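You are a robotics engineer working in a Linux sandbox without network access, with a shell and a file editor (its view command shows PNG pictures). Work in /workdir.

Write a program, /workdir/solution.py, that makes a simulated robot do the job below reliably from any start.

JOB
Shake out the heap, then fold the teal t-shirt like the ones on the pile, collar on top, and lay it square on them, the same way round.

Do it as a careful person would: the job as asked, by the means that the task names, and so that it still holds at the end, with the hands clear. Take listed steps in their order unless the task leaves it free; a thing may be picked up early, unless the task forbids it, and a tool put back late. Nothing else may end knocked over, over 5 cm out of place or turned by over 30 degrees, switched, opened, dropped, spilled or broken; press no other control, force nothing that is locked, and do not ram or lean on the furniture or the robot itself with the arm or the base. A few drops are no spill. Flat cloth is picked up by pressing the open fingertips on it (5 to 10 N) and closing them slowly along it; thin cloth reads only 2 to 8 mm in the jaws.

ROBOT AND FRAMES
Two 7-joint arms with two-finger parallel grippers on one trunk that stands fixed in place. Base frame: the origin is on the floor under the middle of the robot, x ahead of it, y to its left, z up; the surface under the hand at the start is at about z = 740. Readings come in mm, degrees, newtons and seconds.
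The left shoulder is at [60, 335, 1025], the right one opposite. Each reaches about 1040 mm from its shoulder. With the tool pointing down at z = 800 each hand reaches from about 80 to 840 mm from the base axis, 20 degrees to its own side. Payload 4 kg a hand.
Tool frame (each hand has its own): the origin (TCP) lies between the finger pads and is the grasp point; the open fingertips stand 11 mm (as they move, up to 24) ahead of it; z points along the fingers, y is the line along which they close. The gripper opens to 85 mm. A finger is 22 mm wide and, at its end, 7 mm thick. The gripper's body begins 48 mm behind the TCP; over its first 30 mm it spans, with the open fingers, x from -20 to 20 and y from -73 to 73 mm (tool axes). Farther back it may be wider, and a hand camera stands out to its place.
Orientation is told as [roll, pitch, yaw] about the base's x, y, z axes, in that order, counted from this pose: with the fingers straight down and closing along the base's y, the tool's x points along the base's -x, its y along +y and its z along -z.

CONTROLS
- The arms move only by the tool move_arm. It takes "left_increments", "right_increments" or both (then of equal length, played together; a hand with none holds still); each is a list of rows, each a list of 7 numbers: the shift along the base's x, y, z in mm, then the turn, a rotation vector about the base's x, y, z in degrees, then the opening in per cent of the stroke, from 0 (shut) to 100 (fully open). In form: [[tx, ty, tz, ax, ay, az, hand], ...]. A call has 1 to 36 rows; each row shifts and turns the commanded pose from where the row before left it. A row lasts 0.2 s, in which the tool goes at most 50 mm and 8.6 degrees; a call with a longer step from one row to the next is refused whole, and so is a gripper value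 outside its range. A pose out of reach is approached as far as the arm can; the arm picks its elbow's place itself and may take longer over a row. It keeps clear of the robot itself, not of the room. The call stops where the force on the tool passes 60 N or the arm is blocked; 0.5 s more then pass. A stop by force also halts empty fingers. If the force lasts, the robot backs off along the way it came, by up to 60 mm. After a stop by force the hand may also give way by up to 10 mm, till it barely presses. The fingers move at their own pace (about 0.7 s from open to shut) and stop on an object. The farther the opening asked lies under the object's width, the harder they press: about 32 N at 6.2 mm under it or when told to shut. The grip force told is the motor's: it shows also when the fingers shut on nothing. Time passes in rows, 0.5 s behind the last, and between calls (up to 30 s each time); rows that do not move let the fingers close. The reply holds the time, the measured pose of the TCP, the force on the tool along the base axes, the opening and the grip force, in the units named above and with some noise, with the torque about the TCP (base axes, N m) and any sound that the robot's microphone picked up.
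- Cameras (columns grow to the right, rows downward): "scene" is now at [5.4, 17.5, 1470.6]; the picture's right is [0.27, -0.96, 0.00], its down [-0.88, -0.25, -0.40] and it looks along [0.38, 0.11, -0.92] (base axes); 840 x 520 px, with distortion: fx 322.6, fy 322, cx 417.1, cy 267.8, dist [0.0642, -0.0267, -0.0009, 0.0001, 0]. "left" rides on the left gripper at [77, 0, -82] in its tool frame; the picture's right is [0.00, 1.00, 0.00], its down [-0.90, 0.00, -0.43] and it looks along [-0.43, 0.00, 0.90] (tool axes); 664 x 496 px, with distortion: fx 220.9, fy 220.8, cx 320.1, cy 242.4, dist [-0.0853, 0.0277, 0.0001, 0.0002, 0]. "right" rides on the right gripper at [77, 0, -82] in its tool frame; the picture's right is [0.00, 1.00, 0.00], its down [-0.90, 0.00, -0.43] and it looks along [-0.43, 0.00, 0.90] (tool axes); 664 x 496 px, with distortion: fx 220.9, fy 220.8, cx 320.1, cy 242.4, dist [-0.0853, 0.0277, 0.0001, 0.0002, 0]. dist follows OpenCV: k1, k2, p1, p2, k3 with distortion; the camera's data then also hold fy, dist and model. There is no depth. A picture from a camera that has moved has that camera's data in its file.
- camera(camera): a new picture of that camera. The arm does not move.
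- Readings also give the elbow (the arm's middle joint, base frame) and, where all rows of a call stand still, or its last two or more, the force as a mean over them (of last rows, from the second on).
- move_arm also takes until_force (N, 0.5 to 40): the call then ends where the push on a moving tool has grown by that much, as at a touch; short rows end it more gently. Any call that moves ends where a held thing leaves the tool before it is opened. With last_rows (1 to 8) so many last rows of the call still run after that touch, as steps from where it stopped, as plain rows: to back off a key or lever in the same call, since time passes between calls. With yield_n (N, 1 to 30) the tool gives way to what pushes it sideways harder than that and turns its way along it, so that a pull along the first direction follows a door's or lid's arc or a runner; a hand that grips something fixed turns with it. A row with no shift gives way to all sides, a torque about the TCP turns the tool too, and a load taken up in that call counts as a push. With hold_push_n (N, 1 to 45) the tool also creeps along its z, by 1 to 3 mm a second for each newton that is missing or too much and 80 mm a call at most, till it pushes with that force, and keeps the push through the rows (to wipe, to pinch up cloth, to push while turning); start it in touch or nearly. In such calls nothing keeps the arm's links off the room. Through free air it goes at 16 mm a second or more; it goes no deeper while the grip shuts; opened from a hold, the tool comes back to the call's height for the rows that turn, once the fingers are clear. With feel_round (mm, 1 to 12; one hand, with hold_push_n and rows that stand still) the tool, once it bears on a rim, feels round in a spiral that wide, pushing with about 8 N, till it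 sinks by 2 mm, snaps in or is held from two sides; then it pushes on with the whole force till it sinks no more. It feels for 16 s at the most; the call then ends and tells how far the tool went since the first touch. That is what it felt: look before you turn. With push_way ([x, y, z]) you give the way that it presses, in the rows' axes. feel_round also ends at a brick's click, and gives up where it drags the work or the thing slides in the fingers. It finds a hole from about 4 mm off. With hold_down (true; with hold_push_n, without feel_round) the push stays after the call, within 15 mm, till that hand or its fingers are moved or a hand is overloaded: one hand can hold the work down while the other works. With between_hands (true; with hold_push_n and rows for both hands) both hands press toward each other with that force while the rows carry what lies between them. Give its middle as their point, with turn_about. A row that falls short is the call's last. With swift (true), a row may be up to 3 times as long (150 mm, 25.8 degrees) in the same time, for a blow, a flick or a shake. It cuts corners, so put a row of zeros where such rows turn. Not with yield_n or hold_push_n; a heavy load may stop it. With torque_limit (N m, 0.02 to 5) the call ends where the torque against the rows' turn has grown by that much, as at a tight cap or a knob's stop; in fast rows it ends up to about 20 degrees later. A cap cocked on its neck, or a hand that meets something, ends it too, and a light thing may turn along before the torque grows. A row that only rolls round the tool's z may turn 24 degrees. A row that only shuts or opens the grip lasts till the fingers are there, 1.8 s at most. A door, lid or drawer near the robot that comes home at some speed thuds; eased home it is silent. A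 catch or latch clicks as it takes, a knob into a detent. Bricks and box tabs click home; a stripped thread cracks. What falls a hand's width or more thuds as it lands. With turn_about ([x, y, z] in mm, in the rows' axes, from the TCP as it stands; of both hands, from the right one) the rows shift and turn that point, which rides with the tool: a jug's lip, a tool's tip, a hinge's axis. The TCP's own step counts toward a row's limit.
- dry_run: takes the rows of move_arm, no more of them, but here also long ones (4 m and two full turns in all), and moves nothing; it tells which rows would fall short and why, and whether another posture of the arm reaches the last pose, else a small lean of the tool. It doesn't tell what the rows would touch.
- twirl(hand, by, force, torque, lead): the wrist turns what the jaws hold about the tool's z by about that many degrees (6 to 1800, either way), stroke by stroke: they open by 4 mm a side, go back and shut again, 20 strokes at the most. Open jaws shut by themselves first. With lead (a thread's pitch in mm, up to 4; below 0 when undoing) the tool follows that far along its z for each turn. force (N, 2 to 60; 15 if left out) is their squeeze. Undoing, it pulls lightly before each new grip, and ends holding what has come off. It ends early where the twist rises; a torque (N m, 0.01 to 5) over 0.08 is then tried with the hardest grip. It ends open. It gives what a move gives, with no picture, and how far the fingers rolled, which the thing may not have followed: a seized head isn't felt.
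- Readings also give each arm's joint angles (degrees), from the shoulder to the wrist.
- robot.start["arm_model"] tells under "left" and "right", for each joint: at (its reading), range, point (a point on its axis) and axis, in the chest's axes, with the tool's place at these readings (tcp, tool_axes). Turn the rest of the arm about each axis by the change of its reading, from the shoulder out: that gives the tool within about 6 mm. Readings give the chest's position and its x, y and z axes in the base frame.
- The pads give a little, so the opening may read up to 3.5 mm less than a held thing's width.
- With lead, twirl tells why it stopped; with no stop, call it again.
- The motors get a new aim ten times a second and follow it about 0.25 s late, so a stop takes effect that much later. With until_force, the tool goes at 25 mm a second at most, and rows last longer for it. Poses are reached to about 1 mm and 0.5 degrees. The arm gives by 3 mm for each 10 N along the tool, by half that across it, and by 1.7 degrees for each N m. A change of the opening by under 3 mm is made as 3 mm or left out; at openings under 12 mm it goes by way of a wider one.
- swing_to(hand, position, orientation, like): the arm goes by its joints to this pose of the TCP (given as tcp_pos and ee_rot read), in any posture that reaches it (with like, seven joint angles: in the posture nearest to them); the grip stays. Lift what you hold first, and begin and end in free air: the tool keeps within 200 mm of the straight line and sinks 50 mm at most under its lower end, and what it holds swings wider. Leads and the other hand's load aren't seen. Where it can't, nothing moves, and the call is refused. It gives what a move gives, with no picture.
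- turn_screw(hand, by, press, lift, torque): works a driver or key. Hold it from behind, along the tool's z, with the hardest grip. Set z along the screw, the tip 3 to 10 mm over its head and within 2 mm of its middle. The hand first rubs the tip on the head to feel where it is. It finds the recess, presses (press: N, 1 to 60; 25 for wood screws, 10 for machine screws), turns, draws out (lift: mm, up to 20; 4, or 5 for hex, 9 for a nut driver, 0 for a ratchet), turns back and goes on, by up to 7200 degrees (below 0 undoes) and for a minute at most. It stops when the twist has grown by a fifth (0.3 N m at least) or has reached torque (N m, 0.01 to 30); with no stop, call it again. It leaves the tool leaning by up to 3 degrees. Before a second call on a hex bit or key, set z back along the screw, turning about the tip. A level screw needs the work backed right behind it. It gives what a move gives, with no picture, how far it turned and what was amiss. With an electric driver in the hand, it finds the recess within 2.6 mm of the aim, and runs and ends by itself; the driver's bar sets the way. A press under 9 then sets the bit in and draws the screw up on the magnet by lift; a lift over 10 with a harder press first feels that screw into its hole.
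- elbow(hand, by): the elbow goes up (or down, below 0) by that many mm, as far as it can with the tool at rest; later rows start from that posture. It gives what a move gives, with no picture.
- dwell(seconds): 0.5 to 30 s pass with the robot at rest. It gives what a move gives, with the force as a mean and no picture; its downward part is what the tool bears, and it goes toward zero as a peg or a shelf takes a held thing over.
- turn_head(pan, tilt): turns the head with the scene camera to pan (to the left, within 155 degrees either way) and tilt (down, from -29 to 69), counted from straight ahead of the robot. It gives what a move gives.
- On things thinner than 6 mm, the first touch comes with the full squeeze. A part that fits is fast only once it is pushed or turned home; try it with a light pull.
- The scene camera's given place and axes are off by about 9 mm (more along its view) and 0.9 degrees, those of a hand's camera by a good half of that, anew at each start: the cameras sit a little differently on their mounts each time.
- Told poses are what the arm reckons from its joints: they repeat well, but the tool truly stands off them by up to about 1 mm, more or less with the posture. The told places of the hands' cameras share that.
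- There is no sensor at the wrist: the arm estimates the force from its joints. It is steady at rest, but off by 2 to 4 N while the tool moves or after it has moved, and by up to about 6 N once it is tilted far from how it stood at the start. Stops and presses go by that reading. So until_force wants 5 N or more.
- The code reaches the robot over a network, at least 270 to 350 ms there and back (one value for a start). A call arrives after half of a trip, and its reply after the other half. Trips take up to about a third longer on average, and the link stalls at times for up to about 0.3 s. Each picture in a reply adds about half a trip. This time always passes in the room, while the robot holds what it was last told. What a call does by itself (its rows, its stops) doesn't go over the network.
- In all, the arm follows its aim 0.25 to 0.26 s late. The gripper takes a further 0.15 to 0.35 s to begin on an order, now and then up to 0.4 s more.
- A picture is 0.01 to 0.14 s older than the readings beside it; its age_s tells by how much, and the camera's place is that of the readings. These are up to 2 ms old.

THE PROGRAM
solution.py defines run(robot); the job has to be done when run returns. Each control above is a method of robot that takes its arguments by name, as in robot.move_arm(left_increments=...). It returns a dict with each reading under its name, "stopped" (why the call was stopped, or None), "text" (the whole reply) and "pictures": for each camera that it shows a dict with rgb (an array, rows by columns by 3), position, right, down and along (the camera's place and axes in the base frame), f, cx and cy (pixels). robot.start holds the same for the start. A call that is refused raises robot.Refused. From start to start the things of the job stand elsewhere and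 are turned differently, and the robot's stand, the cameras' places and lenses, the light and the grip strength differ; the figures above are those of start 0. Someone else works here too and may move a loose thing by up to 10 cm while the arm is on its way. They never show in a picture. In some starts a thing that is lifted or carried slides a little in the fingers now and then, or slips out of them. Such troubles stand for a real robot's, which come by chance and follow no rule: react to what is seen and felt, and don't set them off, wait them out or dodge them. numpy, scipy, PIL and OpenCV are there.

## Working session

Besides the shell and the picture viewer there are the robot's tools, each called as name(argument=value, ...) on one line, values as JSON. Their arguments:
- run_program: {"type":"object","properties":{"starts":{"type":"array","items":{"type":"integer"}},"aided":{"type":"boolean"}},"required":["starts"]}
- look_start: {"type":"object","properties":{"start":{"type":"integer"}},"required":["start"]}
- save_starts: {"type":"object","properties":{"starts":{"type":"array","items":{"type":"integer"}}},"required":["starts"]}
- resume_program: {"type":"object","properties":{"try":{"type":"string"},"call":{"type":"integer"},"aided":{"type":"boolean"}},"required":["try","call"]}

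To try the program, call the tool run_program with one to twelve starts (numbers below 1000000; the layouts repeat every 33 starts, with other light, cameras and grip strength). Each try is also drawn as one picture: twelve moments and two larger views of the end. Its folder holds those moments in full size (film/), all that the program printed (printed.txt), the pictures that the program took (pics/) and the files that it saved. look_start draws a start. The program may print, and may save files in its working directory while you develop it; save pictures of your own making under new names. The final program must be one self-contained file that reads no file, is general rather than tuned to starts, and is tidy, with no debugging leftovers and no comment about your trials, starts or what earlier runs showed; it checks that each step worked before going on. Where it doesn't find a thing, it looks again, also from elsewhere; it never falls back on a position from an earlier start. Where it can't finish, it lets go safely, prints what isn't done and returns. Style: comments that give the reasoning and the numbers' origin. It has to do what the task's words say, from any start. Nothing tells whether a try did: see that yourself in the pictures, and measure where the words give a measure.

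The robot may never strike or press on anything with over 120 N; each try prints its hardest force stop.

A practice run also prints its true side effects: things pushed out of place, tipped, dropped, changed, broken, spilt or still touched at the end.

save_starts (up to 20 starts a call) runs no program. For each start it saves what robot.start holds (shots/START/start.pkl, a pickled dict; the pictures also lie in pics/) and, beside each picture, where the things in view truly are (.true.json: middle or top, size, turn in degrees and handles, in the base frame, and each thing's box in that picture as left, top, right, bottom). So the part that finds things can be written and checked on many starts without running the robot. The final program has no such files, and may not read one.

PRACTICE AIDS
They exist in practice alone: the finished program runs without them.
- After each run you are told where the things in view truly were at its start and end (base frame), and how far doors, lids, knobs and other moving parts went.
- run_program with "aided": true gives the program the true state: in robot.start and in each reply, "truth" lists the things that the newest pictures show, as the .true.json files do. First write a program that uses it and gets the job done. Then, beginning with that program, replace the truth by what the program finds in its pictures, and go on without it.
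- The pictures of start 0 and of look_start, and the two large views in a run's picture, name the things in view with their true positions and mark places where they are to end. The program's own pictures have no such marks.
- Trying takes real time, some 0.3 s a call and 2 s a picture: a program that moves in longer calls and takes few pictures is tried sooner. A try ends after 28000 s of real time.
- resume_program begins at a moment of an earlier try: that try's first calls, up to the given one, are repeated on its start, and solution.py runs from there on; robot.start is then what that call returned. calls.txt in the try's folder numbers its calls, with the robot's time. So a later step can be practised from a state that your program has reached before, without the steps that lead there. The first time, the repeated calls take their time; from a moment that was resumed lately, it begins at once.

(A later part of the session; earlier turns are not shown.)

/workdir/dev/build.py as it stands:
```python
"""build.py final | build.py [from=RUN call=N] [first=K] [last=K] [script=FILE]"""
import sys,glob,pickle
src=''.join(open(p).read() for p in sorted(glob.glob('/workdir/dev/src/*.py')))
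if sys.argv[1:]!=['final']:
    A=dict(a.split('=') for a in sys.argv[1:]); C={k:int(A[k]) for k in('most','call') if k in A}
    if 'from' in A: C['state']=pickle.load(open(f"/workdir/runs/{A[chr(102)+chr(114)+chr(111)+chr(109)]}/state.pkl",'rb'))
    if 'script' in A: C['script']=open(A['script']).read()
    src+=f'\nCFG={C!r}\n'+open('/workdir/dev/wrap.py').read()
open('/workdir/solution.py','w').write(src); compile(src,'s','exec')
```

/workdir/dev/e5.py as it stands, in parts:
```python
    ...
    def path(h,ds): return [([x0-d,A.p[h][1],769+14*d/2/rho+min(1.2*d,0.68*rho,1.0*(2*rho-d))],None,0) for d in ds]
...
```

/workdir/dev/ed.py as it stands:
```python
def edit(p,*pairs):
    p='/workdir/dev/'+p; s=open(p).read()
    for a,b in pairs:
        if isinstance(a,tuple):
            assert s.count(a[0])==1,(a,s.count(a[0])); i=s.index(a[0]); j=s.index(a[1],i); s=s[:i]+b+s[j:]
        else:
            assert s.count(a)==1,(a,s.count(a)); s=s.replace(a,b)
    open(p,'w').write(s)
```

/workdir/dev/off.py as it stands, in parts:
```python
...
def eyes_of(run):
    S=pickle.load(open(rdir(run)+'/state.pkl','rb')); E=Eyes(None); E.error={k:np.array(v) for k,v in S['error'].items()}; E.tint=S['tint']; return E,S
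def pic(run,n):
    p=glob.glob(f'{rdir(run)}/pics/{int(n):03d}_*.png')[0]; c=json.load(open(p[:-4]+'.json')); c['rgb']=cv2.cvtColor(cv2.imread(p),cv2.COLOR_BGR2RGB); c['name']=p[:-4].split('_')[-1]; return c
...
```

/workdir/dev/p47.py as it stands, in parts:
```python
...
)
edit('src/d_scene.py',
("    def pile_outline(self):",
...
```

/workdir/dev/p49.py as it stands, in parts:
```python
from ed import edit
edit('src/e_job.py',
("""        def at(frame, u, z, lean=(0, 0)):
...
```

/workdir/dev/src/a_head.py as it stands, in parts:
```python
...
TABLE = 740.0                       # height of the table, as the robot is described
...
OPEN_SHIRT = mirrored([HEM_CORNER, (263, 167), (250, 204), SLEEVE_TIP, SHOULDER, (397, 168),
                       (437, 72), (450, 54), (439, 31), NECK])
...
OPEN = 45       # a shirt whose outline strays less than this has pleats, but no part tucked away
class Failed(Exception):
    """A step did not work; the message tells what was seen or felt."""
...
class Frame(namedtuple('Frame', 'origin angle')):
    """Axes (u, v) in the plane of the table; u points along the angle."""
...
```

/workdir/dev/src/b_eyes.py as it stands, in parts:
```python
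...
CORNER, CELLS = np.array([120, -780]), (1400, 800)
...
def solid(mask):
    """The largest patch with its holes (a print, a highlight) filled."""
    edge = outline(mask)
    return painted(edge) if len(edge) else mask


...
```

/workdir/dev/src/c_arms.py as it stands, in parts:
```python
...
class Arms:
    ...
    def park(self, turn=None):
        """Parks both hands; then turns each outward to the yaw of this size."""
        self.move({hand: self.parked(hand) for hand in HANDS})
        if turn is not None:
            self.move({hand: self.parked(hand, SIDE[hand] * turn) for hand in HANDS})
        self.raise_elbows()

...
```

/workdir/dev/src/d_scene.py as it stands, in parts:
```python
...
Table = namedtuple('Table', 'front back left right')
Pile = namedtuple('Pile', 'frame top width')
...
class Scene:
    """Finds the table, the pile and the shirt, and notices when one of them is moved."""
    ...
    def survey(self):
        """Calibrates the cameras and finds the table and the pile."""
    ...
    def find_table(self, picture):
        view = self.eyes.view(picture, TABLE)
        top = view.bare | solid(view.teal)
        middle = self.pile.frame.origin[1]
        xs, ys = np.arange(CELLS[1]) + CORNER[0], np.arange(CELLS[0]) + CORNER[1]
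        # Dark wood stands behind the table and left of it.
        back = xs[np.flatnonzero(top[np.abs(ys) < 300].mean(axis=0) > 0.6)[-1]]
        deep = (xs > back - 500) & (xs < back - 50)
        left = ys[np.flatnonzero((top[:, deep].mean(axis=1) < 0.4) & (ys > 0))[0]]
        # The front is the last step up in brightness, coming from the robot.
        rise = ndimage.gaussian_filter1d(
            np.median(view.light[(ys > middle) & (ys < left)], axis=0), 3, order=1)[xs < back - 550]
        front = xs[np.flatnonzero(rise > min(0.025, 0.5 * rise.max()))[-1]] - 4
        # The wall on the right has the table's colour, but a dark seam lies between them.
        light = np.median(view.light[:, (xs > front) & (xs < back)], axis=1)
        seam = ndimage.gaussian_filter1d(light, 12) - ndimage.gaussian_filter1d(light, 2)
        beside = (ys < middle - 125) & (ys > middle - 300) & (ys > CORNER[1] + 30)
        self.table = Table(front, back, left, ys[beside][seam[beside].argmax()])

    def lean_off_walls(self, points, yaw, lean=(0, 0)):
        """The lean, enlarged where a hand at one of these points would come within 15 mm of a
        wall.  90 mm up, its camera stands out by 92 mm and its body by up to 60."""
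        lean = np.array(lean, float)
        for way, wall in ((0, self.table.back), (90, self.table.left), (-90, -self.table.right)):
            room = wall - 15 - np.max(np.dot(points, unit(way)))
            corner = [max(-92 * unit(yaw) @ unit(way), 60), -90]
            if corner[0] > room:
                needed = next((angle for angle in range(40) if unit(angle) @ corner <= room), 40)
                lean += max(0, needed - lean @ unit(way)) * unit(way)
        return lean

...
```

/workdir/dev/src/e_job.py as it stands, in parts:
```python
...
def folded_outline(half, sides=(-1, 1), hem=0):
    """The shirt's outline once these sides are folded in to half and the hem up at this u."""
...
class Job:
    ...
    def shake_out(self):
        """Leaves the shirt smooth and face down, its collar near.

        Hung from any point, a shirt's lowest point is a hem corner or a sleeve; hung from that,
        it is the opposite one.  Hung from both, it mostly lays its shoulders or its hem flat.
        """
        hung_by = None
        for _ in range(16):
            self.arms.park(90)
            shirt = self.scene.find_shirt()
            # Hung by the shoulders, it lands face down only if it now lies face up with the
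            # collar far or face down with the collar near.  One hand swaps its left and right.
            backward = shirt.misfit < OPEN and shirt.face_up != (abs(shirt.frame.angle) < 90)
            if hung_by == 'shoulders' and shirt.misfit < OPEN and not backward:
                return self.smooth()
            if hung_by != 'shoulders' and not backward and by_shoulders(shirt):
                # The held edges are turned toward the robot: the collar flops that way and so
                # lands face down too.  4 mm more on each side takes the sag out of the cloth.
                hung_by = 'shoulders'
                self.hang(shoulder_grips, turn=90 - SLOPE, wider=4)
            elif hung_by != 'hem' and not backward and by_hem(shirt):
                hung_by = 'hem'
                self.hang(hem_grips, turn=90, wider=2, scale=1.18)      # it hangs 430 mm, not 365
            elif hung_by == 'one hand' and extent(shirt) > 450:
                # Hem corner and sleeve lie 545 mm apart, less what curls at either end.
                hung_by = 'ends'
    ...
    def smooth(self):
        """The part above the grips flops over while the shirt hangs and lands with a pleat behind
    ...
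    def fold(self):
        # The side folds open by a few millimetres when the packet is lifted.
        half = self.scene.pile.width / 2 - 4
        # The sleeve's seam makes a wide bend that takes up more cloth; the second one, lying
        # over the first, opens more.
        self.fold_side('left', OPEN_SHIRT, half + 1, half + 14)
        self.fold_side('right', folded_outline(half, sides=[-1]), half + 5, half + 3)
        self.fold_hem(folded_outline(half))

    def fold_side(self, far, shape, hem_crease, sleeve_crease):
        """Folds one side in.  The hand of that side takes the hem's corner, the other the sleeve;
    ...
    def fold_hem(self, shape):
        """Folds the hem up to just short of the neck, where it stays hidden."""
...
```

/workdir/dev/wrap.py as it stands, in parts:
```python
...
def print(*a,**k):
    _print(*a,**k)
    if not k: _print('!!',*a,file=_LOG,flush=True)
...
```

run_program(starts=[2012,2013,2014,2015,2016,2017,2018,2019,2020,2021,2022,2023])

```text
start 2012: the program ran to its end; ended at 343 s after 186 calls; force stops 0; side effects: none; picture: runs/056_start2012/film.png
truly, at the start (base frame, mm): teal t-shirt middle [495.0, 2.0, 742.0], its own corners (two of the hem, then the upper outer ends) [[252.0, 151.0, 742.0], [277.0, -181.0, 742.0], [629.0, -240.0, 743.0], [590.0, 263.0, 743.0]], the middle of its top edge [697.0, 18.0, 742.0], 100% lying open; folded pink t-shirt middle [519.0, -399.0, 771.0], turned -107.0 degrees; folded yellow t-shirt middle [515.0, -406.0, 750.0], turned -110.0 degrees
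truly, at the end (base frame, mm): teal t-shirt middle [516.0, -400.0, 794.0], its own corners (two of the hem, then the upper outer ends) [[597.0, -406.0, 787.0], [575.0, -464.0, 794.0], [591.0, -363.0, 791.0], [540.0, -467.0, 802.0]], the middle of its top edge [629.0, -433.0, 781.0], 27% lying open; folded pink t-shirt middle [519.0, -399.0, 771.0], turned -107.0 degrees; folded yellow t-shirt middle [515.0, -406.0, 750.0], turned -110.0 degrees
The shirt lies folded on the pile, within 10 mm of edges and size.

start 2013: the program ran to its end; ended at 312 s after 174 calls; force stops 0; side effects: none; picture: runs/056_start2013/film.png
truly, at the start (base frame, mm): teal t-shirt middle [502.0, 25.0, 742.0], its own corners (two of the hem, then the upper outer ends) [[279.0, 202.0, 742.0], [263.0, -131.0, 742.0], [605.0, -233.0, 743.0], [629.0, 271.0, 743.0]], the middle of its top edge [705.0, 15.0, 742.0], 100% lying open; folded pink t-shirt middle [537.0, -399.0, 771.0], turned -76.0 degrees; folded yellow t-shirt middle [539.0, -401.0, 750.0], turned -78.0 degrees
truly, at the end (base frame, mm): teal t-shirt middle [530.0, -403.0, 794.0], its own corners (two of the hem, then the upper outer ends) [[600.0, -355.0, 791.0], [608.0, -419.0, 795.0], [581.0, -339.0, 796.0], [589.0, -445.0, 803.0]], the middle of its top edge [649.0, -383.0, 783.0], 28% lying open; folded pink t-shirt middle [537.0, -399.0, 771.0], turned -76.0 degrees; folded yellow t-shirt middle [539.0, -401.0, 750.0], turned -78.0 degrees
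The shirt lies folded on the pile, within 16 mm of edges and size.

start 2014: the program ran to its end; ended at 323 s after 171 calls; force stops 0; side effects: none; picture: runs/056_start2014/film.png
truly, at the start (base frame, mm): teal t-shirt middle [460.0, 59.0, 742.0], its own corners (two of the hem, then the upper outer ends) [[235.0, 234.0, 742.0], [223.0, -99.0, 742.0], [566.0, -198.0, 743.0], [584.0, 307.0, 743.0]], the middle of its top edge [663.0, 51.0, 742.0], 100% lying open; folded pink t-shirt middle [477.0, -346.0, 771.0], turned -111.0 degrees; folded yellow t-shirt middle [472.0, -350.0, 750.0], turned -113.0 degrees
truly, at the end (base frame, mm): teal t-shirt middle [468.0, -345.0, 795.0], its own corners (two of the hem, then the upper outer ends) [[552.0, -354.0, 790.0], [541.0, -406.0, 791.0], [546.0, -307.0, 797.0], [492.0, -396.0, 800.0]], the middle of its top edge [574.0, -388.0, 783.0], 27% lying open; folded pink t-shirt middle [477.0, -346.0, 771.0], turned -111.0 degrees; folded yellow t-shirt middle [472.0, -350.0, 750.0], turned -113.0 degrees
The shirt lies folded on the pile, within 16 mm of edges and size.

start 2015: the program ran to its end; ended at 315 s after 172 calls; force stops 0; side effects: none; picture: runs/056_start2015/film.png
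truly, at the start (base frame, mm): teal t-shirt middle [461.0, 45.0, 742.0], its own corners (two of the hem, then the upper outer ends) [[220.0, 198.0, 742.0], [240.0, -135.0, 742.0], [591.0, -200.0, 743.0], [560.0, 304.0, 743.0]], the middle of its top edge [664.0, 57.0, 742.0], 100% lying open; folded pink t-shirt middle [535.0, -407.0, 771.0], turned -103.0 degrees; folded yellow t-shirt middle [531.0, -417.0, 750.0], turned -105.0 degrees
truly, at the end (base frame, mm): teal t-shirt middle [525.0, -405.0, 795.0], its own corners (two of the hem, then the upper outer ends) [[610.0, -400.0, 789.0], [586.0, -456.0, 795.0], [595.0, -353.0, 795.0], [564.0, -460.0, 804.0]], the middle of its top edge [639.0, -426.0, 783.0], 27% lying open; folded pink t-shirt middle [535.0, -407.0, 771.0], turned -103.0 degrees; folded yellow t-shirt middle [531.0, -417.0, 750.0], turned -105.0 degrees
The shirt lies folded on the pile, within 20 mm of edges and size.

start 2016: the program ran to its end; ended at 314 s after 171 calls; force stops 0; side effects: none; picture: runs/056_start2016/film.png
truly, at the start (base frame, mm): teal t-shirt middle [503.0, -10.0, 742.0], its own corners (two of the hem, then the upper outer ends) [[275.0, 161.0, 742.0], [268.0, -172.0, 742.0], [612.0, -264.0, 743.0], [622.0, 240.0, 743.0]], the middle of its top edge [706.0, -14.0, 742.0], 100% lying open; folded pink t-shirt middle [441.0, -406.0, 771.0], turned -101.0 degrees; folded yellow t-shirt middle [438.0, -418.0, 750.0], turned -104.0 degrees
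truly, at the end (base frame, mm): teal t-shirt middle [442.0, -406.0, 793.0], its own corners (two of the hem, then the upper outer ends) [[530.0, -393.0, 786.0], [525.0, -458.0, 786.0], [515.0, -368.0, 794.0], [479.0, -466.0, 797.0]], the middle of its top edge [557.0, -426.0, 778.0], 27% lying open; folded pink t-shirt middle [441.0, -406.0, 771.0], turned -101.0 degrees; folded yellow t-shirt middle [438.0, -418.0, 750.0], turned -104.0 degrees
The shirt lies folded on the pile, within 14 mm of edges and size.

start 2017: the program ran to its end; ended at 297 s after 170 calls; force stops 0; side effects: none; picture: runs/056_start2017/film.png
truly, at the start (base frame, mm): teal t-shirt middle [450.0, -67.0, 742.0], its own corners (two of the hem, then the upper outer ends) [[214.0, 93.0, 742.0], [224.0, -240.0, 742.0], [572.0, -316.0, 743.0], [557.0, 189.0, 743.0]], the middle of its top edge [653.0, -61.0, 742.0], 100% lying open; folded pink t-shirt middle [474.0, -519.0, 771.0], turned -82.0 degrees; folded yellow t-shirt middle [476.0, -522.0, 750.0], turned -85.0 degrees
truly, at the end (base frame, mm): teal t-shirt middle [462.0, -523.0, 795.0], its own corners (two of the hem, then the upper outer ends) [[534.0, -480.0, 786.0], [549.0, -551.0, 791.0], [522.0, -457.0, 793.0], [509.0, -574.0, 804.0]], the middle of its top edge [580.0, -511.0, 783.0], 27% lying open; folded pink t-shirt middle [474.0, -519.0, 771.0], turned -82.0 degrees; potato middle [400.0, 620.0, 1076.0], turned 8.0 degrees
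The shirt lies folded on the pile, within 17 mm of edges and size.

start 2018: the program ran to its end; ended at 314 s after 175 calls; force stops 0; side effects: none; picture: runs/056_start2018/film.png
truly, at the start (base frame, mm): teal t-shirt middle [476.0, 11.0, 742.0], its own corners (two of the hem, then the upper outer ends) [[225.0, 146.0, 742.0], [268.0, -185.0, 742.0], [623.0, -224.0, 743.0], [557.0, 276.0, 743.0]], the middle of its top edge [677.0, 37.0, 742.0], 100% lying open; folded pink t-shirt middle [418.0, -393.0, 771.0], turned -80.0 degrees; folded yellow t-shirt middle [420.0, -395.0, 750.0], turned -82.0 degrees
truly, at the end (base frame, mm): teal t-shirt middle [409.0, -394.0, 794.0], its own corners (two of the hem, then the upper outer ends) [[473.0, -366.0, 789.0], [493.0, -410.0, 792.0], [459.0, -324.0, 796.0], [468.0, -441.0, 807.0]], the middle of its top edge [528.0, -375.0, 783.0], 28% lying open; folded pink t-shirt middle [418.0, -393.0, 771.0], turned -80.0 degrees; folded yellow t-shirt middle [420.0, -395.0, 750.0], turned -82.0 degrees
The shirt lies folded on the pile, within 14 mm of edges and size.

start 2019: the program ran to its end; ended at 312 s after 171 calls; force stops 0; side effects: none; picture: runs/056_start2019/film.png
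truly, at the start (base frame, mm): teal t-shirt middle [498.0, -27.0, 742.0], its own corners (two of the hem, then the upper outer ends) [[271.0, 145.0, 742.0], [262.0, -187.0, 742.0], [606.0, -282.0, 743.0], [619.0, 222.0, 743.0]], the middle of its top edge [701.0, -32.0, 742.0], 100% lying open; folded pink t-shirt middle [410.0, -454.0, 771.0], turned -100.0 degrees; folded yellow t-shirt middle [407.0, -467.0, 750.0], turned -102.0 degrees
truly, at the end (base frame, mm): teal t-shirt middle [402.0, -457.0, 794.0], its own corners (two of the hem, then the upper outer ends) [[486.0, -443.0, 787.0], [478.0, -499.0, 787.0], [491.0, -428.0, 794.0], [435.0, -521.0, 805.0]], the middle of its top edge [516.0, -469.0, 783.0], 27% lying open; folded pink t-shirt middle [410.0, -454.0, 771.0], turned -100.0 degrees; folded yellow t-shirt middle [407.0, -467.0, 750.0], turned -102.0 degrees
The shirt lies folded on the pile, within 15 mm of edges and size.

start 2020: the program ran to its end; ended at 339 s after 187 calls; force stops 0; side effects: none; picture: runs/056_start2020/film.png
truly, at the start (base frame, mm): teal t-shirt middle [486.0, -26.0, 742.0], its own corners (two of the hem, then the upper outer ends) [[257.0, 143.0, 742.0], [253.0, -190.0, 742.0], [598.0, -280.0, 743.0], [604.0, 225.0, 743.0]], the middle of its top edge [689.0, -29.0, 742.0], 100% lying open; folded pink t-shirt middle [424.0, -418.0, 771.0], turned -101.0 degrees; folded yellow t-shirt middle [420.0, -430.0, 750.0], turned -103.0 degrees
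truly, at the end (base frame, mm): teal t-shirt middle [420.0, -418.0, 794.0], its own corners (two of the hem, then the upper outer ends) [[497.0, -411.0, 786.0], [484.0, -486.0, 792.0], [507.0, -392.0, 790.0], [465.0, -475.0, 806.0]], the middle of its top edge [537.0, -434.0, 781.0], 29% lying open; folded pink t-shirt middle [424.0, -418.0, 771.0], turned -101.0 degrees; folded yellow t-shirt middle [420.0, -430.0, 750.0], turned -103.0 degrees
The shirt lies folded on the pile, within 17 mm of edges and size.

start 2021: the program ran to its end; ended at 317 s after 170 calls; force stops 0; side effects: none; picture: runs/056_start2021/film.png
truly, at the start (base frame, mm): teal t-shirt middle [462.0, 22.0, 742.0], its own corners (two of the hem, then the upper outer ends) [[241.0, 202.0, 742.0], [221.0, -131.0, 742.0], [562.0, -237.0, 743.0], [592.0, 267.0, 743.0]], the middle of its top edge [665.0, 9.0, 742.0], 100% lying open; folded pink t-shirt middle [479.0, -423.0, 771.0], turned -90.0 degrees; folded yellow t-shirt middle [478.0, -433.0, 750.0], turned -93.0 degrees
truly, at the end (base frame, mm): teal t-shirt middle [468.0, -421.0, 796.0], its own corners (two of the hem, then the upper outer ends) [[550.0, -398.0, 786.0], [546.0, -448.0, 786.0], [528.0, -358.0, 798.0], [521.0, -477.0, 803.0]], the middle of its top edge [586.0, -426.0, 783.0], 27% lying open; folded pink t-shirt middle [479.0, -423.0, 771.0], turned -90.0 degrees; folded yellow t-shirt middle [478.0, -433.0, 750.0], turned -93.0 degrees
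The shirt lies folded on the pile, within 13 mm of edges and size.

start 2022: the program ran to its end; ended at 334 s after 187 calls; force stops 0; side effects: none; picture: runs/056_start2022/film.png
truly, at the start (base frame, mm): teal t-shirt middle [487.0, 18.0, 742.0], its own corners (two of the hem, then the upper outer ends) [[227.0, 134.0, 742.0], [294.0, -192.0, 742.0], [650.0, -206.0, 743.0], [548.0, 288.0, 743.0]], the middle of its top edge [686.0, 59.0, 742.0], 100% lying open; folded pink t-shirt middle [417.0, -378.0, 771.0], turned -75.0 degrees; folded yellow t-shirt middle [419.0, -381.0, 750.0], turned -77.0 degrees
truly, at the end (base frame, mm): teal t-shirt middle [412.0, -377.0, 795.0], its own corners (two of the hem, then the upper outer ends) [[477.0, -335.0, 786.0], [484.0, -379.0, 787.0], [442.0, -297.0, 800.0], [492.0, -397.0, 802.0]], the middle of its top edge [531.0, -357.0, 781.0], 27% lying open; folded pink t-shirt middle [417.0, -378.0, 771.0], turned -75.0 degrees; folded yellow t-shirt middle [419.0, -381.0, 750.0], turned -77.0 degrees
The shirt lies folded on the pile, within 9 mm of edges and size.

start 2023: the program ran to its end; ended at 313 s after 173 calls; force stops 0; side effects: none; picture: runs/056_start2023/film.png
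truly, at the start (base frame, mm): teal t-shirt middle [497.0, 0.0, 742.0], its own corners (two of the hem, then the upper outer ends) [[238.0, 119.0, 742.0], [302.0, -208.0, 742.0], [658.0, -225.0, 743.0], [561.0, 270.0, 743.0]], the middle of its top edge [696.0, 39.0, 742.0], 100% lying open; folded pink t-shirt middle [428.0, -423.0, 771.0], turned -84.0 degrees; folded yellow t-shirt middle [430.0, -428.0, 750.0], turned -87.0 degrees
truly, at the end (base frame, mm): teal t-shirt middle [417.0, -421.0, 796.0], its own corners (two of the hem, then the upper outer ends) [[487.0, -395.0, 789.0], [481.0, -439.0, 786.0], [457.0, -344.0, 798.0], [469.0, -466.0, 804.0]], the middle of its top edge [531.0, -410.0, 783.0], 26% lying open; folded pink t-shirt middle [428.0, -423.0, 771.0], turned -84.0 degrees; folded yellow t-shirt middle [430.0, -428.0, 750.0], turned -87.0 degrees
The shirt lies folded on the pile, within 10 mm of edges and size.
```

```bash
cd /workdir/dev; python3 end1.py 056
```

```text
056_start2012    u -113..118 v -98..88 rect 231x186 turn 0.2 fill 0.90 ['3', '3', '10', '10', '10', '7', '5', '7', '17']
056_start2013    u -117..119 v -101..87 rect 234x185 turn -3.1 fill 0.90 ['2', '2', '9', '9', '6', '4', '4', '9']
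056_start2014    u -122..115 v -97..87 rect 236x183 turn 2.5 fill 0.90 ['3', '3', '8', '8', '5', '5', '6', '10']
056_start2015    u -124..117 v -91..96 rect 235x186 turn 3.7 fill 0.88 ['2', '2', '9', '9', '5', '5', '6', '11']
056_start2016    u -112..122 v -95..95 rect 235x190 turn 1.7 fill 0.87 ['2', '2', '10', '10', '6', '6', '6', '10']
056_start2017    u -124..114 v -96..87 rect 238x181 turn -0.7 fill 0.88 ['3', '3', '9', '9', '5', '5', '6', '11']
056_start2018    u -118..117 v -91..90 rect 235x181 turn 1.1 fill 0.90 ['3', '3', '9', '9', '6', '5', '6', '10']
056_start2019    u -119..117 v -97..92 rect 233x189 turn 2.0 fill 0.88 ['3', '3', '9', '9', '6', '6', '7', '12']
056_start2020    u -117..121 v -100..97 rect 238x198 turn 1.5 fill 0.86 ['3', '3', '11', '10', '10', '7', '6', '7', '10']
056_start2021    u -119..115 v -88..90 rect 234x178 turn -0.1 fill 0.89 ['2', '2', '9', '9', '6', '6', '5', '10']
056_start2022    u -115..115 v -89..95 rect 228x184 turn -1.3 fill 0.90 ['3', '3', '21', '20', '13', '11', '17', '17', '15']
056_start2023    u -116..115 v -87..94 rect 230x181 turn 0.8 fill 0.90 ['3', '3', '10', '9', '7', '6', '6', '10']
[-118.01  117.2   -94.1    91.51  233.8   185.12    0.71    0.89]
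[3.72 2.48 4.7  3.77 2.99 5.   1.77 0.01]
```

View /workdir/dev/s.jpg

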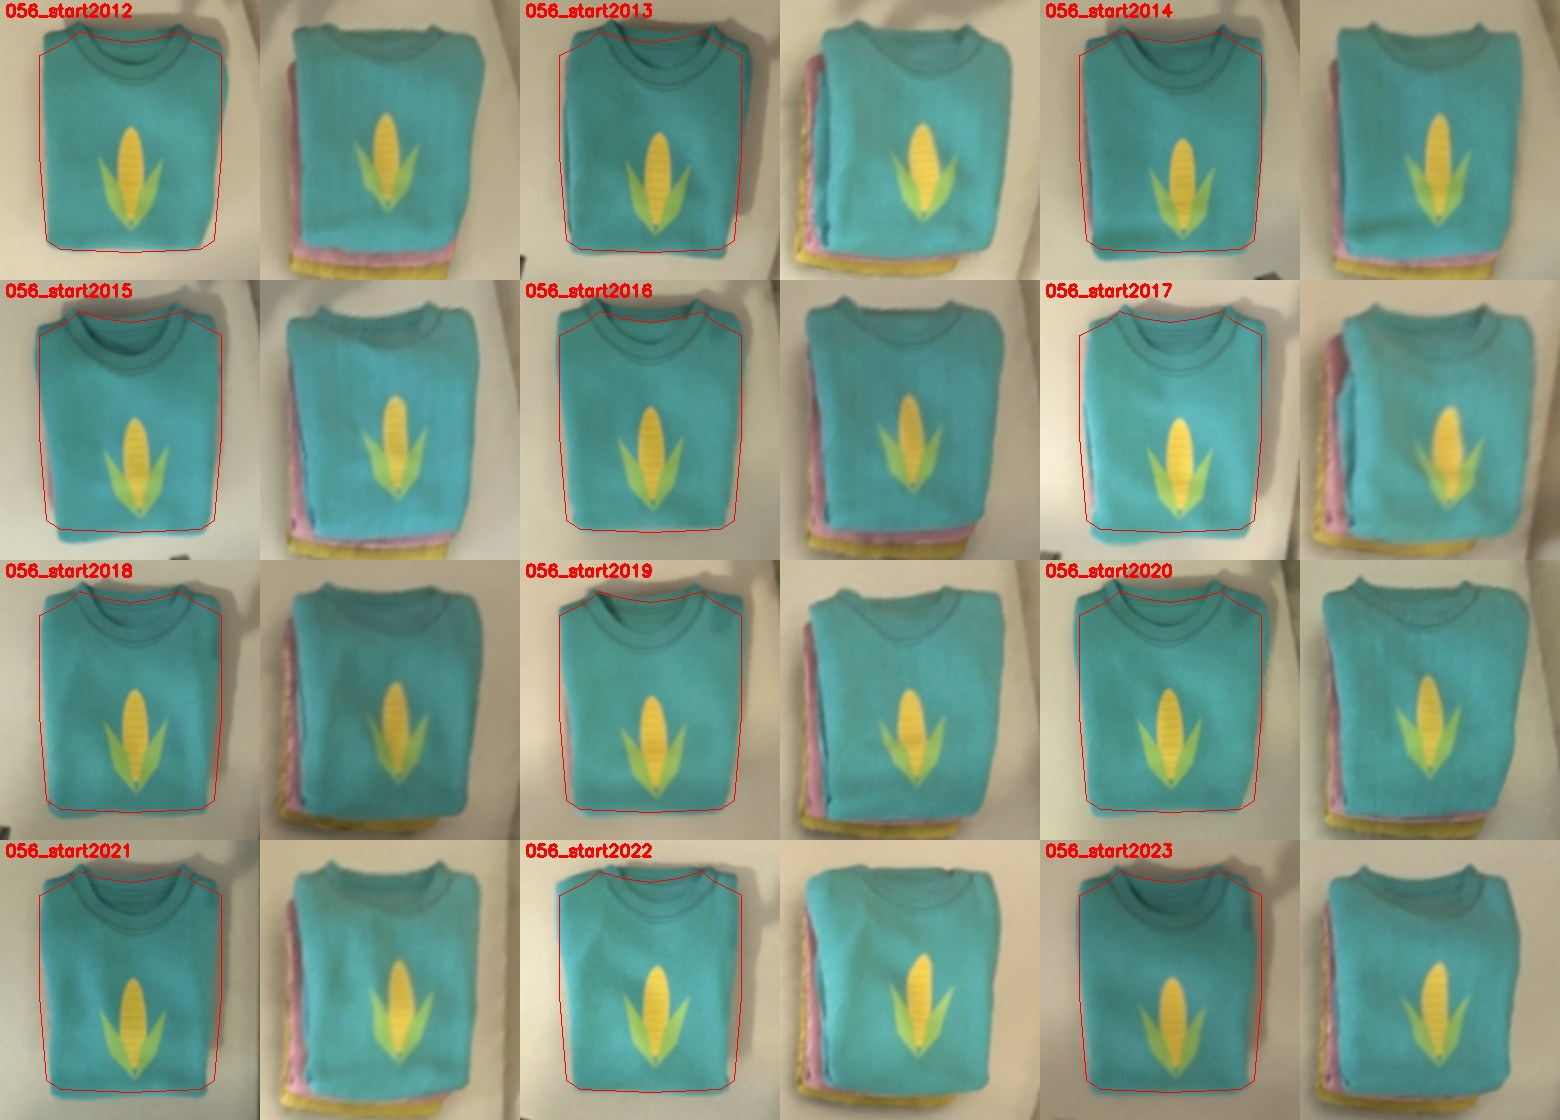

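```bash
cd /workdir/dev; mkdir -p old/v056; cp src/*.py old/v056/; cat > /tmp/e.py <<'EOF'
import sys; sys.path.insert(0,'/workdir/dev')
from ed import edit
edit('src/e_job.py',
 (("        # The side folds open by a few","        self.fold_hem(folded_outline(half))"),
"""        # The side folds open by a few millimetres when the packet is lifted.
        half = self.scene.pile.width / 2 - 2
        # The sleeve's seam makes a wide bend that takes up 13 mm more cloth than the hem's.
        self.fold_side('left', OPEN_SHIRT, half + 1, half + 14)
        # The second sleeve lies on the first, so it sags and opens its fold by about as much
        # while the packet hangs.  Its hem keeps better than the first and needs less slant.
        self.fold_side('right', folded_outline(half, sides=[-1]), half + 5, half + 3)
"""),
 ("""        for _ in range(16):
            self.arms.park(90)""","""        for moves in range(16):
            self.arms.park(90)"""),
 ("""            if hung_by == 'shoulders' and shirt.misfit < OPEN and not backward:
                return self.smooth()
""","""            if hung_by == 'shoulders' and shirt.misfit < OPEN and not backward:
                if moves > 1:       # it was a heap, whose outline calibrates the cameras poorly
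                    self.scene.survey()
                return self.smooth()
"""))
edit('src/d_scene.py',
 (("        view = self.eyes.view(picture, TABLE)\n        top = view.bare","    def lean_off_walls"),
"""        \"\"\"Finds the table's four edges, three of which are walls that the hands must avoid.\"\"\"
        def among(values, chosen):
            if not chosen.any():
                raise Failed('an edge of the table is not in the picture')
            return values[chosen]

        view = self.eyes.view(picture, TABLE)
        top = view.bare | solid(view.teal)
        middle = self.pile.frame.origin[1]
        xs, ys = np.arange(CELLS[1]) + CORNER[0], np.arange(CELLS[0]) + CORNER[1]
        # Dark wood stands behind the table and left of it.  A table that takes the shirt and
        # two hands is at least 550 mm deep.
        back = among(xs, top[np.abs(ys) < 300].mean(axis=0) > 0.6)[-1]
        deep, before = (xs > back - 500) & (xs < back - 50), xs < back - 550
        left = among(ys, (top[:, deep].mean(axis=1) < 0.4) & (ys > 0))[0]
        # The front is the last step up in brightness, coming from the robot.
        light = np.median(view.light[(ys > middle) & (ys < left)], axis=0)
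        rise = ndimage.gaussian_filter1d(light, 3, order=1)
        front = among(xs, before & (rise > min(0.025, 0.5 * among(rise, before).max())))[-1] - 4
        # The wall on the right has the table's colour, but a dark seam lies between them.
        # It is looked for beyond the pile, whose corners reach 125 mm from its middle.
        light = np.median(view.light[:, (xs > front) & (xs < back)], axis=1)
        seam = ndimage.gaussian_filter1d(light, 12) - ndimage.gaussian_filter1d(light, 2)
        beside = (ys < middle - 125) & (ys > middle - 300) & (ys > CORNER[1] + 30)
        self.table = Table(front, back, left, among(ys, beside)[seam[beside].argmax()])

"""))
EOF
python3 /tmp/e.py; cat h1.py; cat heap0.py; cat > t11.py <<'EOF'
exec(open('/workdir/dev/off.py').read())
import re
for d in sorted(glob.glob('/workdir/runs/056*')):
    run=os.path.basename(d); E,S=eyes_of(run); c=Scene(None,None); c.eyes=E; c.pile=Pile(Frame(np.array(S['pile'][0]),S['pile'][1]),*S['pile'][2:])
    f=[p for p in sorted(glob.glob(d+'/pics/*_scene.png')) if not os.path.basename(p).startswith('000')][0]
    c.find_table(pic(run,os.path.basename(f)[:3])); print(run,np.array(c.table)-S['table'])
EOF
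python3 t11.py
```

```text
def make_heap(j):
    rs=np.random.RandomState(int(abs(spy.start['left_tcp_pos'][0])*10))
    j.arms.park(180); sh=j.scene.find_shirt(); uv=[rs.uniform(60,380),rs.uniform(-110,110)]; p=sh.frame.to_base(uv); h='left' if p[1]>0 else 'right'
    j.pinch({h:Grip(p,unit(rs.uniform(50,130)),36,180)})
    now=j.arms.pose(h); j.arms.move({h:shifted(now,[0,0,60])},pace=21)
    j.arms.move({OTHER[h]:shifted(j.arms.parked(OTHER[h]),[0,-SIDE[h]*150,0])})
    xy=(rs.uniform(450,560),rs.uniform(-60,80)); j.arms.move({h:pose(xy,TABLE+480,now.yaw)},{h:pose(xy,TABLE+300,now.yaw+rs.uniform(-60,60))},{h:pose(xy,TABLE+150,now.yaw)})
    j.arms.release({h:np.zeros(2)},gap=50); j.arms.withdraw(); log('== heap at call',spy.n)
make_heap(j)
for k in range(3):
    try:
        j.shake_out(); s=j.scene.find_shirt(); print('open after round',k,spy.n,round(s.misfit)); break
    except Failed as why:
        print('round',k,why,spy.n); j.let_go()
def make_heap(j):
    rs=np.random.RandomState(int(abs(spy.start['left_tcp_pos'][0])*10))
    j.arms.park(180); sh=j.scene.find_shirt(); uv=[rs.uniform(60,380),rs.uniform(-110,110)]; p=sh.frame.to_base(uv); h='left' if p[1]>0 else 'right'
    j.pinch({h:Grip(p,unit(rs.uniform(50,130)),36,180)})
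    now=j.arms.pose(h); j.arms.move({h:shifted(now,[0,0,60])},pace=21)
    j.arms.move({OTHER[h]:shifted(j.arms.parked(OTHER[h]),[0,-SIDE[h]*150,0])})
    xy=(rs.uniform(450,560),rs.uniform(-60,80)); j.arms.move({h:pose(xy,TABLE+480,now.yaw)},{h:pose(xy,TABLE+300,now.yaw+rs.uniform(-60,60))},{h:pose(xy,TABLE+150,now.yaw)})
    j.arms.release({h:np.zeros(2)},gap=50); j.arms.withdraw(); log('== heap at call',spy.n)
056_start2012 [0. 0. 0. 0.]
056_start2013 [0. 0. 0. 0.]
056_start2014 [0. 0. 0. 0.]
056_start2015 [0. 0. 0. 0.]
056_start2016 [0. 0. 0. 0.]
056_start2017 [0. 0. 0. 0.]
056_start2018 [0. 0. 0. 0.]
056_start2019 [0. 0. 0. 0.]
056_start2020 [0. 0. 0. 0.]
056_start2021 [0. 0. 0. 0.]
056_start2022 [0. 0. 0. 0.]
056_start2023 [0. 0. 0. 0.]
```

```bash
cd /workdir/dev; python3 build.py final; wc -l ../solution.py
```

```text
1193 ../solution.py
```

run_program(starts=[2024,2025,2026,2027,2028,2029,2030,2031,2032,2033,2034,2035])

```text
start 2024: the program ran to its end; ended at 325 s after 187 calls; force stops 0; side effects: none; picture: runs/057_start2024/film.png
truly, at the start (base frame, mm): teal t-shirt middle [492.0, -19.0, 742.0], its own corners (two of the hem, then the upper outer ends) [[281.0, 173.0, 742.0], [243.0, -158.0, 742.0], [577.0, -282.0, 743.0], [635.0, 219.0, 743.0]], the middle of its top edge [694.0, -42.0, 742.0], 100% lying open; folded pink t-shirt middle [565.0, -429.0, 771.0], turned -89.0 degrees; folded yellow t-shirt middle [564.0, -438.0, 750.0], turned -92.0 degrees
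truly, at the end (base frame, mm): teal t-shirt middle [553.0, -430.0, 794.0], its own corners (two of the hem, then the upper outer ends) [[645.0, -397.0, 788.0], [640.0, -446.0, 786.0], [606.0, -362.0, 794.0], [596.0, -483.0, 801.0]], the middle of its top edge [671.0, -441.0, 783.0], 27% lying open; folded pink t-shirt middle [565.0, -429.0, 771.0], turned -89.0 degrees; folded yellow t-shirt middle [564.0, -438.0, 750.0], turned -92.0 degrees
The shirt lies folded on the pile, within 13 mm of edges and size.

start 2025: the program ran to its end; ended at 303 s after 171 calls; force stops 0; side effects: none; picture: runs/057_start2025/film.png
truly, at the start (base frame, mm): teal t-shirt middle [494.0, -1.0, 742.0], its own corners (two of the hem, then the upper outer ends) [[294.0, 202.0, 742.0], [238.0, -126.0, 742.0], [565.0, -269.0, 743.0], [650.0, 228.0, 743.0]], the middle of its top edge [694.0, -35.0, 742.0], 100% lying open; folded pink t-shirt middle [463.0, -443.0, 771.0], turned -88.0 degrees; folded yellow t-shirt middle [463.0, -451.0, 750.0], turned -91.0 degrees
truly, at the end (base frame, mm): teal t-shirt middle [460.0, -449.0, 795.0], its own corners (two of the hem, then the upper outer ends) [[534.0, -420.0, 786.0], [534.0, -500.0, 786.0], [530.0, -396.0, 794.0], [511.0, -503.0, 802.0]], the middle of its top edge [580.0, -446.0, 779.0], 28% lying open; folded pink t-shirt middle [463.0, -443.0, 771.0], turned -88.0 degrees; folded yellow t-shirt middle [463.0, -451.0, 750.0], turned -91.0 degrees
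The shirt lies folded on the pile, within 11 mm of edges and size.

start 2026: the program ran to its end; ended at 351 s after 186 calls; force stops 0; side effects: none; picture: runs/057_start2026/film.png
truly, at the start (base frame, mm): teal t-shirt middle [485.0, 73.0, 742.0], its own corners (two of the hem, then the upper outer ends) [[248.0, 232.0, 742.0], [259.0, -100.0, 742.0], [608.0, -175.0, 743.0], [592.0, 329.0, 743.0]], the middle of its top edge [688.0, 80.0, 742.0], 100% lying open; folded pink t-shirt middle [451.0, -366.0, 771.0], turned -87.0 degrees; folded yellow t-shirt middle [452.0, -373.0, 750.0], turned -90.0 degrees
truly, at the end (base frame, mm): teal t-shirt middle [445.0, -368.0, 794.0], its own corners (two of the hem, then the upper outer ends) [[509.0, -344.0, 796.0], [511.0, -386.0, 796.0], [485.0, -311.0, 802.0], [498.0, -414.0, 807.0]], the middle of its top edge [561.0, -364.0, 783.0], 27% lying open; folded pink t-shirt middle [451.0, -366.0, 771.0], turned -87.0 degrees; folded yellow t-shirt middle [452.0, -373.0, 750.0], turned -90.0 degrees
The shirt lies folded on the pile, within 10 mm of edges and size.

start 2027: the program ran to its end; ended at 321 s after 189 calls; force stops 0; side effects: none; picture: runs/057_start2027/film.png
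truly, at the start (base frame, mm): teal t-shirt middle [466.0, 17.0, 742.0], its own corners (two of the hem, then the upper outer ends) [[228.0, 174.0, 742.0], [241.0, -158.0, 742.0], [591.0, -230.0, 743.0], [571.0, 274.0, 743.0]], the middle of its top edge [669.0, 25.0, 742.0], 100% lying open; folded pink t-shirt middle [497.0, -425.0, 771.0], turned -96.0 degrees; folded yellow t-shirt middle [494.0, -438.0, 750.0], turned -99.0 degrees
truly, at the end (base frame, mm): teal t-shirt middle [493.0, -425.0, 794.0], its own corners (two of the hem, then the upper outer ends) [[575.0, -403.0, 788.0], [569.0, -468.0, 786.0], [548.0, -372.0, 800.0], [535.0, -476.0, 806.0]], the middle of its top edge [608.0, -434.0, 783.0], 27% lying open; folded pink t-shirt middle [497.0, -425.0, 771.0], turned -96.0 degrees; folded yellow t-shirt middle [494.0, -438.0, 750.0], turned -99.0 degrees
The shirt lies folded on the pile, within 9 mm of edges and size.

start 2028: the program ran to its end; ended at 305 s after 172 calls; force stops 0; side effects: none; picture: runs/057_start2028/film.png
truly, at the start (base frame, mm): teal t-shirt middle [475.0, 13.0, 742.0], its own corners (two of the hem, then the upper outer ends) [[257.0, 197.0, 742.0], [231.0, -135.0, 742.0], [570.0, -247.0, 743.0], [609.0, 256.0, 743.0]], the middle of its top edge [677.0, -2.0, 742.0], 100% lying open; folded pink t-shirt middle [378.0, -373.0, 771.0], turned -97.0 degrees; folded yellow t-shirt middle [376.0, -387.0, 750.0], turned -100.0 degrees
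truly, at the end (base frame, mm): teal t-shirt middle [364.0, -372.0, 794.0], its own corners (two of the hem, then the upper outer ends) [[457.0, -343.0, 789.0], [450.0, -416.0, 788.0], [418.0, -335.0, 799.0], [400.0, -425.0, 802.0]], the middle of its top edge [479.0, -381.0, 783.0], 27% lying open; folded pink t-shirt middle [378.0, -373.0, 771.0], turned -97.0 degrees; folded yellow t-shirt middle [376.0, -387.0, 750.0], turned -100.0 degrees
The shirt lies folded on the pile, within 18 mm of edges and size.

start 2029: the program ran to its end; ended at 297 s after 171 calls; force stops 0; side effects: none; picture: runs/057_start2029/film.png
truly, at the start (base frame, mm): teal t-shirt middle [493.0, 55.0, 742.0], its own corners (two of the hem, then the upper outer ends) [[293.0, 258.0, 742.0], [237.0, -71.0, 742.0], [564.0, -213.0, 743.0], [648.0, 285.0, 742.0]], the middle of its top edge [693.0, 21.0, 742.0], 100% lying open; folded pink t-shirt middle [470.0, -341.0, 771.0], turned -99.0 degrees; folded yellow t-shirt middle [467.0, -355.0, 750.0], turned -102.0 degrees
truly, at the end (base frame, mm): teal t-shirt middle [463.0, -341.0, 795.0], its own corners (two of the hem, then the upper outer ends) [[545.0, -330.0, 786.0], [540.0, -369.0, 787.0], [519.0, -292.0, 803.0], [512.0, -402.0, 797.0]], the middle of its top edge [581.0, -369.0, 782.0], 27% lying open; folded pink t-shirt middle [470.0, -341.0, 771.0], turned -99.0 degrees; folded yellow t-shirt middle [467.0, -355.0, 750.0], turned -102.0 degrees
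The shirt lies folded on the pile, within 17 mm of edges and size.

start 2030: the program ran to its end; ended at 299 s after 170 calls; force stops 0; side effects: none; picture: runs/057_start2030/film.png
truly, at the start (base frame, mm): teal t-shirt middle [505.0, 1.0, 742.0], its own corners (two of the hem, then the upper outer ends) [[288.0, 186.0, 742.0], [261.0, -146.0, 742.0], [599.0, -259.0, 743.0], [640.0, 244.0, 743.0]], the middle of its top edge [707.0, -15.0, 742.0], 100% lying open; folded pink t-shirt middle [515.0, -390.0, 771.0], turned -79.0 degrees; folded yellow t-shirt middle [517.0, -392.0, 750.0], turned -82.0 degrees
truly, at the end (base frame, mm): teal t-shirt middle [504.0, -389.0, 795.0], its own corners (two of the hem, then the upper outer ends) [[573.0, -354.0, 787.0], [576.0, -388.0, 787.0], [557.0, -323.0, 797.0], [564.0, -421.0, 806.0]], the middle of its top edge [618.0, -369.0, 783.0], 27% lying open; folded pink t-shirt middle [515.0, -390.0, 771.0], turned -79.0 degrees; folded yellow t-shirt middle [517.0, -392.0, 750.0], turned -82.0 degrees
The shirt lies folded on the pile, within 14 mm of edges and size.

start 2031: the program ran to its end; ended at 314 s after 172 calls; force stops 0; side effects: none; picture: runs/057_start2031/film.png
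truly, at the start (base frame, mm): teal t-shirt middle [491.0, -68.0, 742.0], its own corners (two of the hem, then the upper outer ends) [[248.0, 82.0, 742.0], [272.0, -250.0, 742.0], [624.0, -311.0, 743.0], [588.0, 192.0, 743.0]], the middle of its top edge [693.0, -53.0, 742.0], 100% lying open; folded pink t-shirt middle [362.0, -480.0, 771.0], turned -88.0 degrees; folded yellow t-shirt middle [361.0, -488.0, 750.0], turned -91.0 degrees
truly, at the end (base frame, mm): teal t-shirt middle [352.0, -479.0, 795.0], its own corners (two of the hem, then the upper outer ends) [[428.0, -446.0, 786.0], [422.0, -518.0, 786.0], [416.0, -418.0, 792.0], [408.0, -528.0, 803.0]], the middle of its top edge [475.0, -484.0, 782.0], 28% lying open; folded pink t-shirt middle [361.0, -480.0, 771.0], turned -88.0 degrees; potato middle [400.0, 620.0, 1076.0], turned 8.0 degrees
The shirt lies folded on the pile, within 13 mm of edges and size.

start 2032: the program ran to its end; ended at 313 s after 172 calls; force stops 0; side effects: none; picture: runs/057_start2032/film.png
truly, at the start (base frame, mm): teal t-shirt middle [485.0, 48.0, 742.0], its own corners (two of the hem, then the upper outer ends) [[280.0, 247.0, 742.0], [232.0, -83.0, 742.0], [562.0, -218.0, 743.0], [635.0, 281.0, 743.0]], the middle of its top edge [686.0, 18.0, 742.0], 100% lying open; folded pink t-shirt middle [400.0, -415.0, 771.0], turned -94.0 degrees; folded yellow t-shirt middle [398.0, -427.0, 750.0], turned -96.0 degrees
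truly, at the end (base frame, mm): teal t-shirt middle [390.0, -413.0, 796.0], its own corners (two of the hem, then the upper outer ends) [[467.0, -394.0, 790.0], [462.0, -444.0, 788.0], [444.0, -359.0, 804.0], [439.0, -468.0, 809.0]], the middle of its top edge [508.0, -424.0, 783.0], 27% lying open; folded pink t-shirt middle [400.0, -415.0, 771.0], turned -94.0 degrees; folded yellow t-shirt middle [398.0, -427.0, 750.0], turned -96.0 degrees
The shirt lies folded on the pile, within 13 mm of edges and size.

start 2033: the program ran to its end; ended at 333 s after 184 calls; force stops 0; side effects: none; picture: runs/057_start2033/film.png
truly, at the start (base frame, mm): teal t-shirt middle [487.0, 12.0, 742.0], its own corners (two of the hem, then the upper outer ends) [[256.0, 179.0, 742.0], [255.0, -154.0, 742.0], [601.0, -241.0, 743.0], [602.0, 264.0, 743.0]], the middle of its top edge [690.0, 11.0, 742.0], 100% lying open; folded pink t-shirt middle [457.0, -395.0, 771.0], turned -109.0 degrees; folded yellow t-shirt middle [452.0, -400.0, 750.0], turned -112.0 degrees
truly, at the end (base frame, mm): teal t-shirt middle [452.0, -398.0, 794.0], its own corners (two of the hem, then the upper outer ends) [[538.0, -393.0, 788.0], [508.0, -464.0, 785.0], [539.0, -378.0, 792.0], [486.0, -467.0, 803.0]], the middle of its top edge [564.0, -442.0, 780.0], 28% lying open; folded pink t-shirt middle [457.0, -395.0, 771.0], turned -109.0 degrees; folded yellow t-shirt middle [452.0, -400.0, 750.0], turned -112.0 degrees
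The shirt lies folded on the pile, within 20 mm of edges and size.

start 2034: the program ran to its end; ended at 303 s after 169 calls; force stops 0; side effects: none; picture: runs/057_start2034/film.png
truly, at the start (base frame, mm): teal t-shirt middle [447.0, 44.0, 742.0], its own corners (two of the hem, then the upper outer ends) [[211.0, 204.0, 742.0], [220.0, -129.0, 742.0], [569.0, -205.0, 743.0], [555.0, 300.0, 743.0]], the middle of its top edge [650.0, 50.0, 742.0], 100% lying open; folded pink t-shirt middle [507.0, -414.0, 771.0], turned -96.0 degrees; folded yellow t-shirt middle [505.0, -428.0, 750.0], turned -98.0 degrees
truly, at the end (base frame, mm): teal t-shirt middle [501.0, -419.0, 794.0], its own corners (two of the hem, then the upper outer ends) [[586.0, -411.0, 793.0], [582.0, -462.0, 788.0], [558.0, -372.0, 798.0], [540.0, -471.0, 803.0]], the middle of its top edge [615.0, -434.0, 783.0], 28% lying open; folded pink t-shirt middle [507.0, -414.0, 771.0], turned -96.0 degrees; folded yellow t-shirt middle [505.0, -428.0, 750.0], turned -98.0 degrees
The shirt lies folded on the pile, within 16 mm of edges and size.

start 2035: the program ran to its end; ended at 332 s after 186 calls; force stops 0; side effects: none; picture: runs/057_start2035/film.png
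truly, at the start (base frame, mm): teal t-shirt middle [500.0, 3.0, 742.0], its own corners (two of the hem, then the upper outer ends) [[291.0, 197.0, 742.0], [250.0, -133.0, 742.0], [583.0, -261.0, 743.0], [645.0, 239.0, 743.0]], the middle of its top edge [701.0, -22.0, 742.0], 100% lying open; folded pink t-shirt middle [423.0, -429.0, 771.0], turned -85.0 degrees; folded yellow t-shirt middle [425.0, -435.0, 750.0], turned -88.0 degrees
truly, at the end (base frame, mm): teal t-shirt middle [414.0, -435.0, 795.0], its own corners (two of the hem, then the upper outer ends) [[490.0, -399.0, 788.0], [505.0, -487.0, 788.0], [487.0, -396.0, 792.0], [450.0, -489.0, 807.0]], the middle of its top edge [531.0, -419.0, 783.0], 28% lying open; folded pink t-shirt middle [423.0, -429.0, 771.0], turned -85.0 degrees; folded yellow t-shirt middle [425.0, -435.0, 750.0], turned -88.0 degrees
The shirt lies folded on the pile, within 14 mm of edges and size.
```

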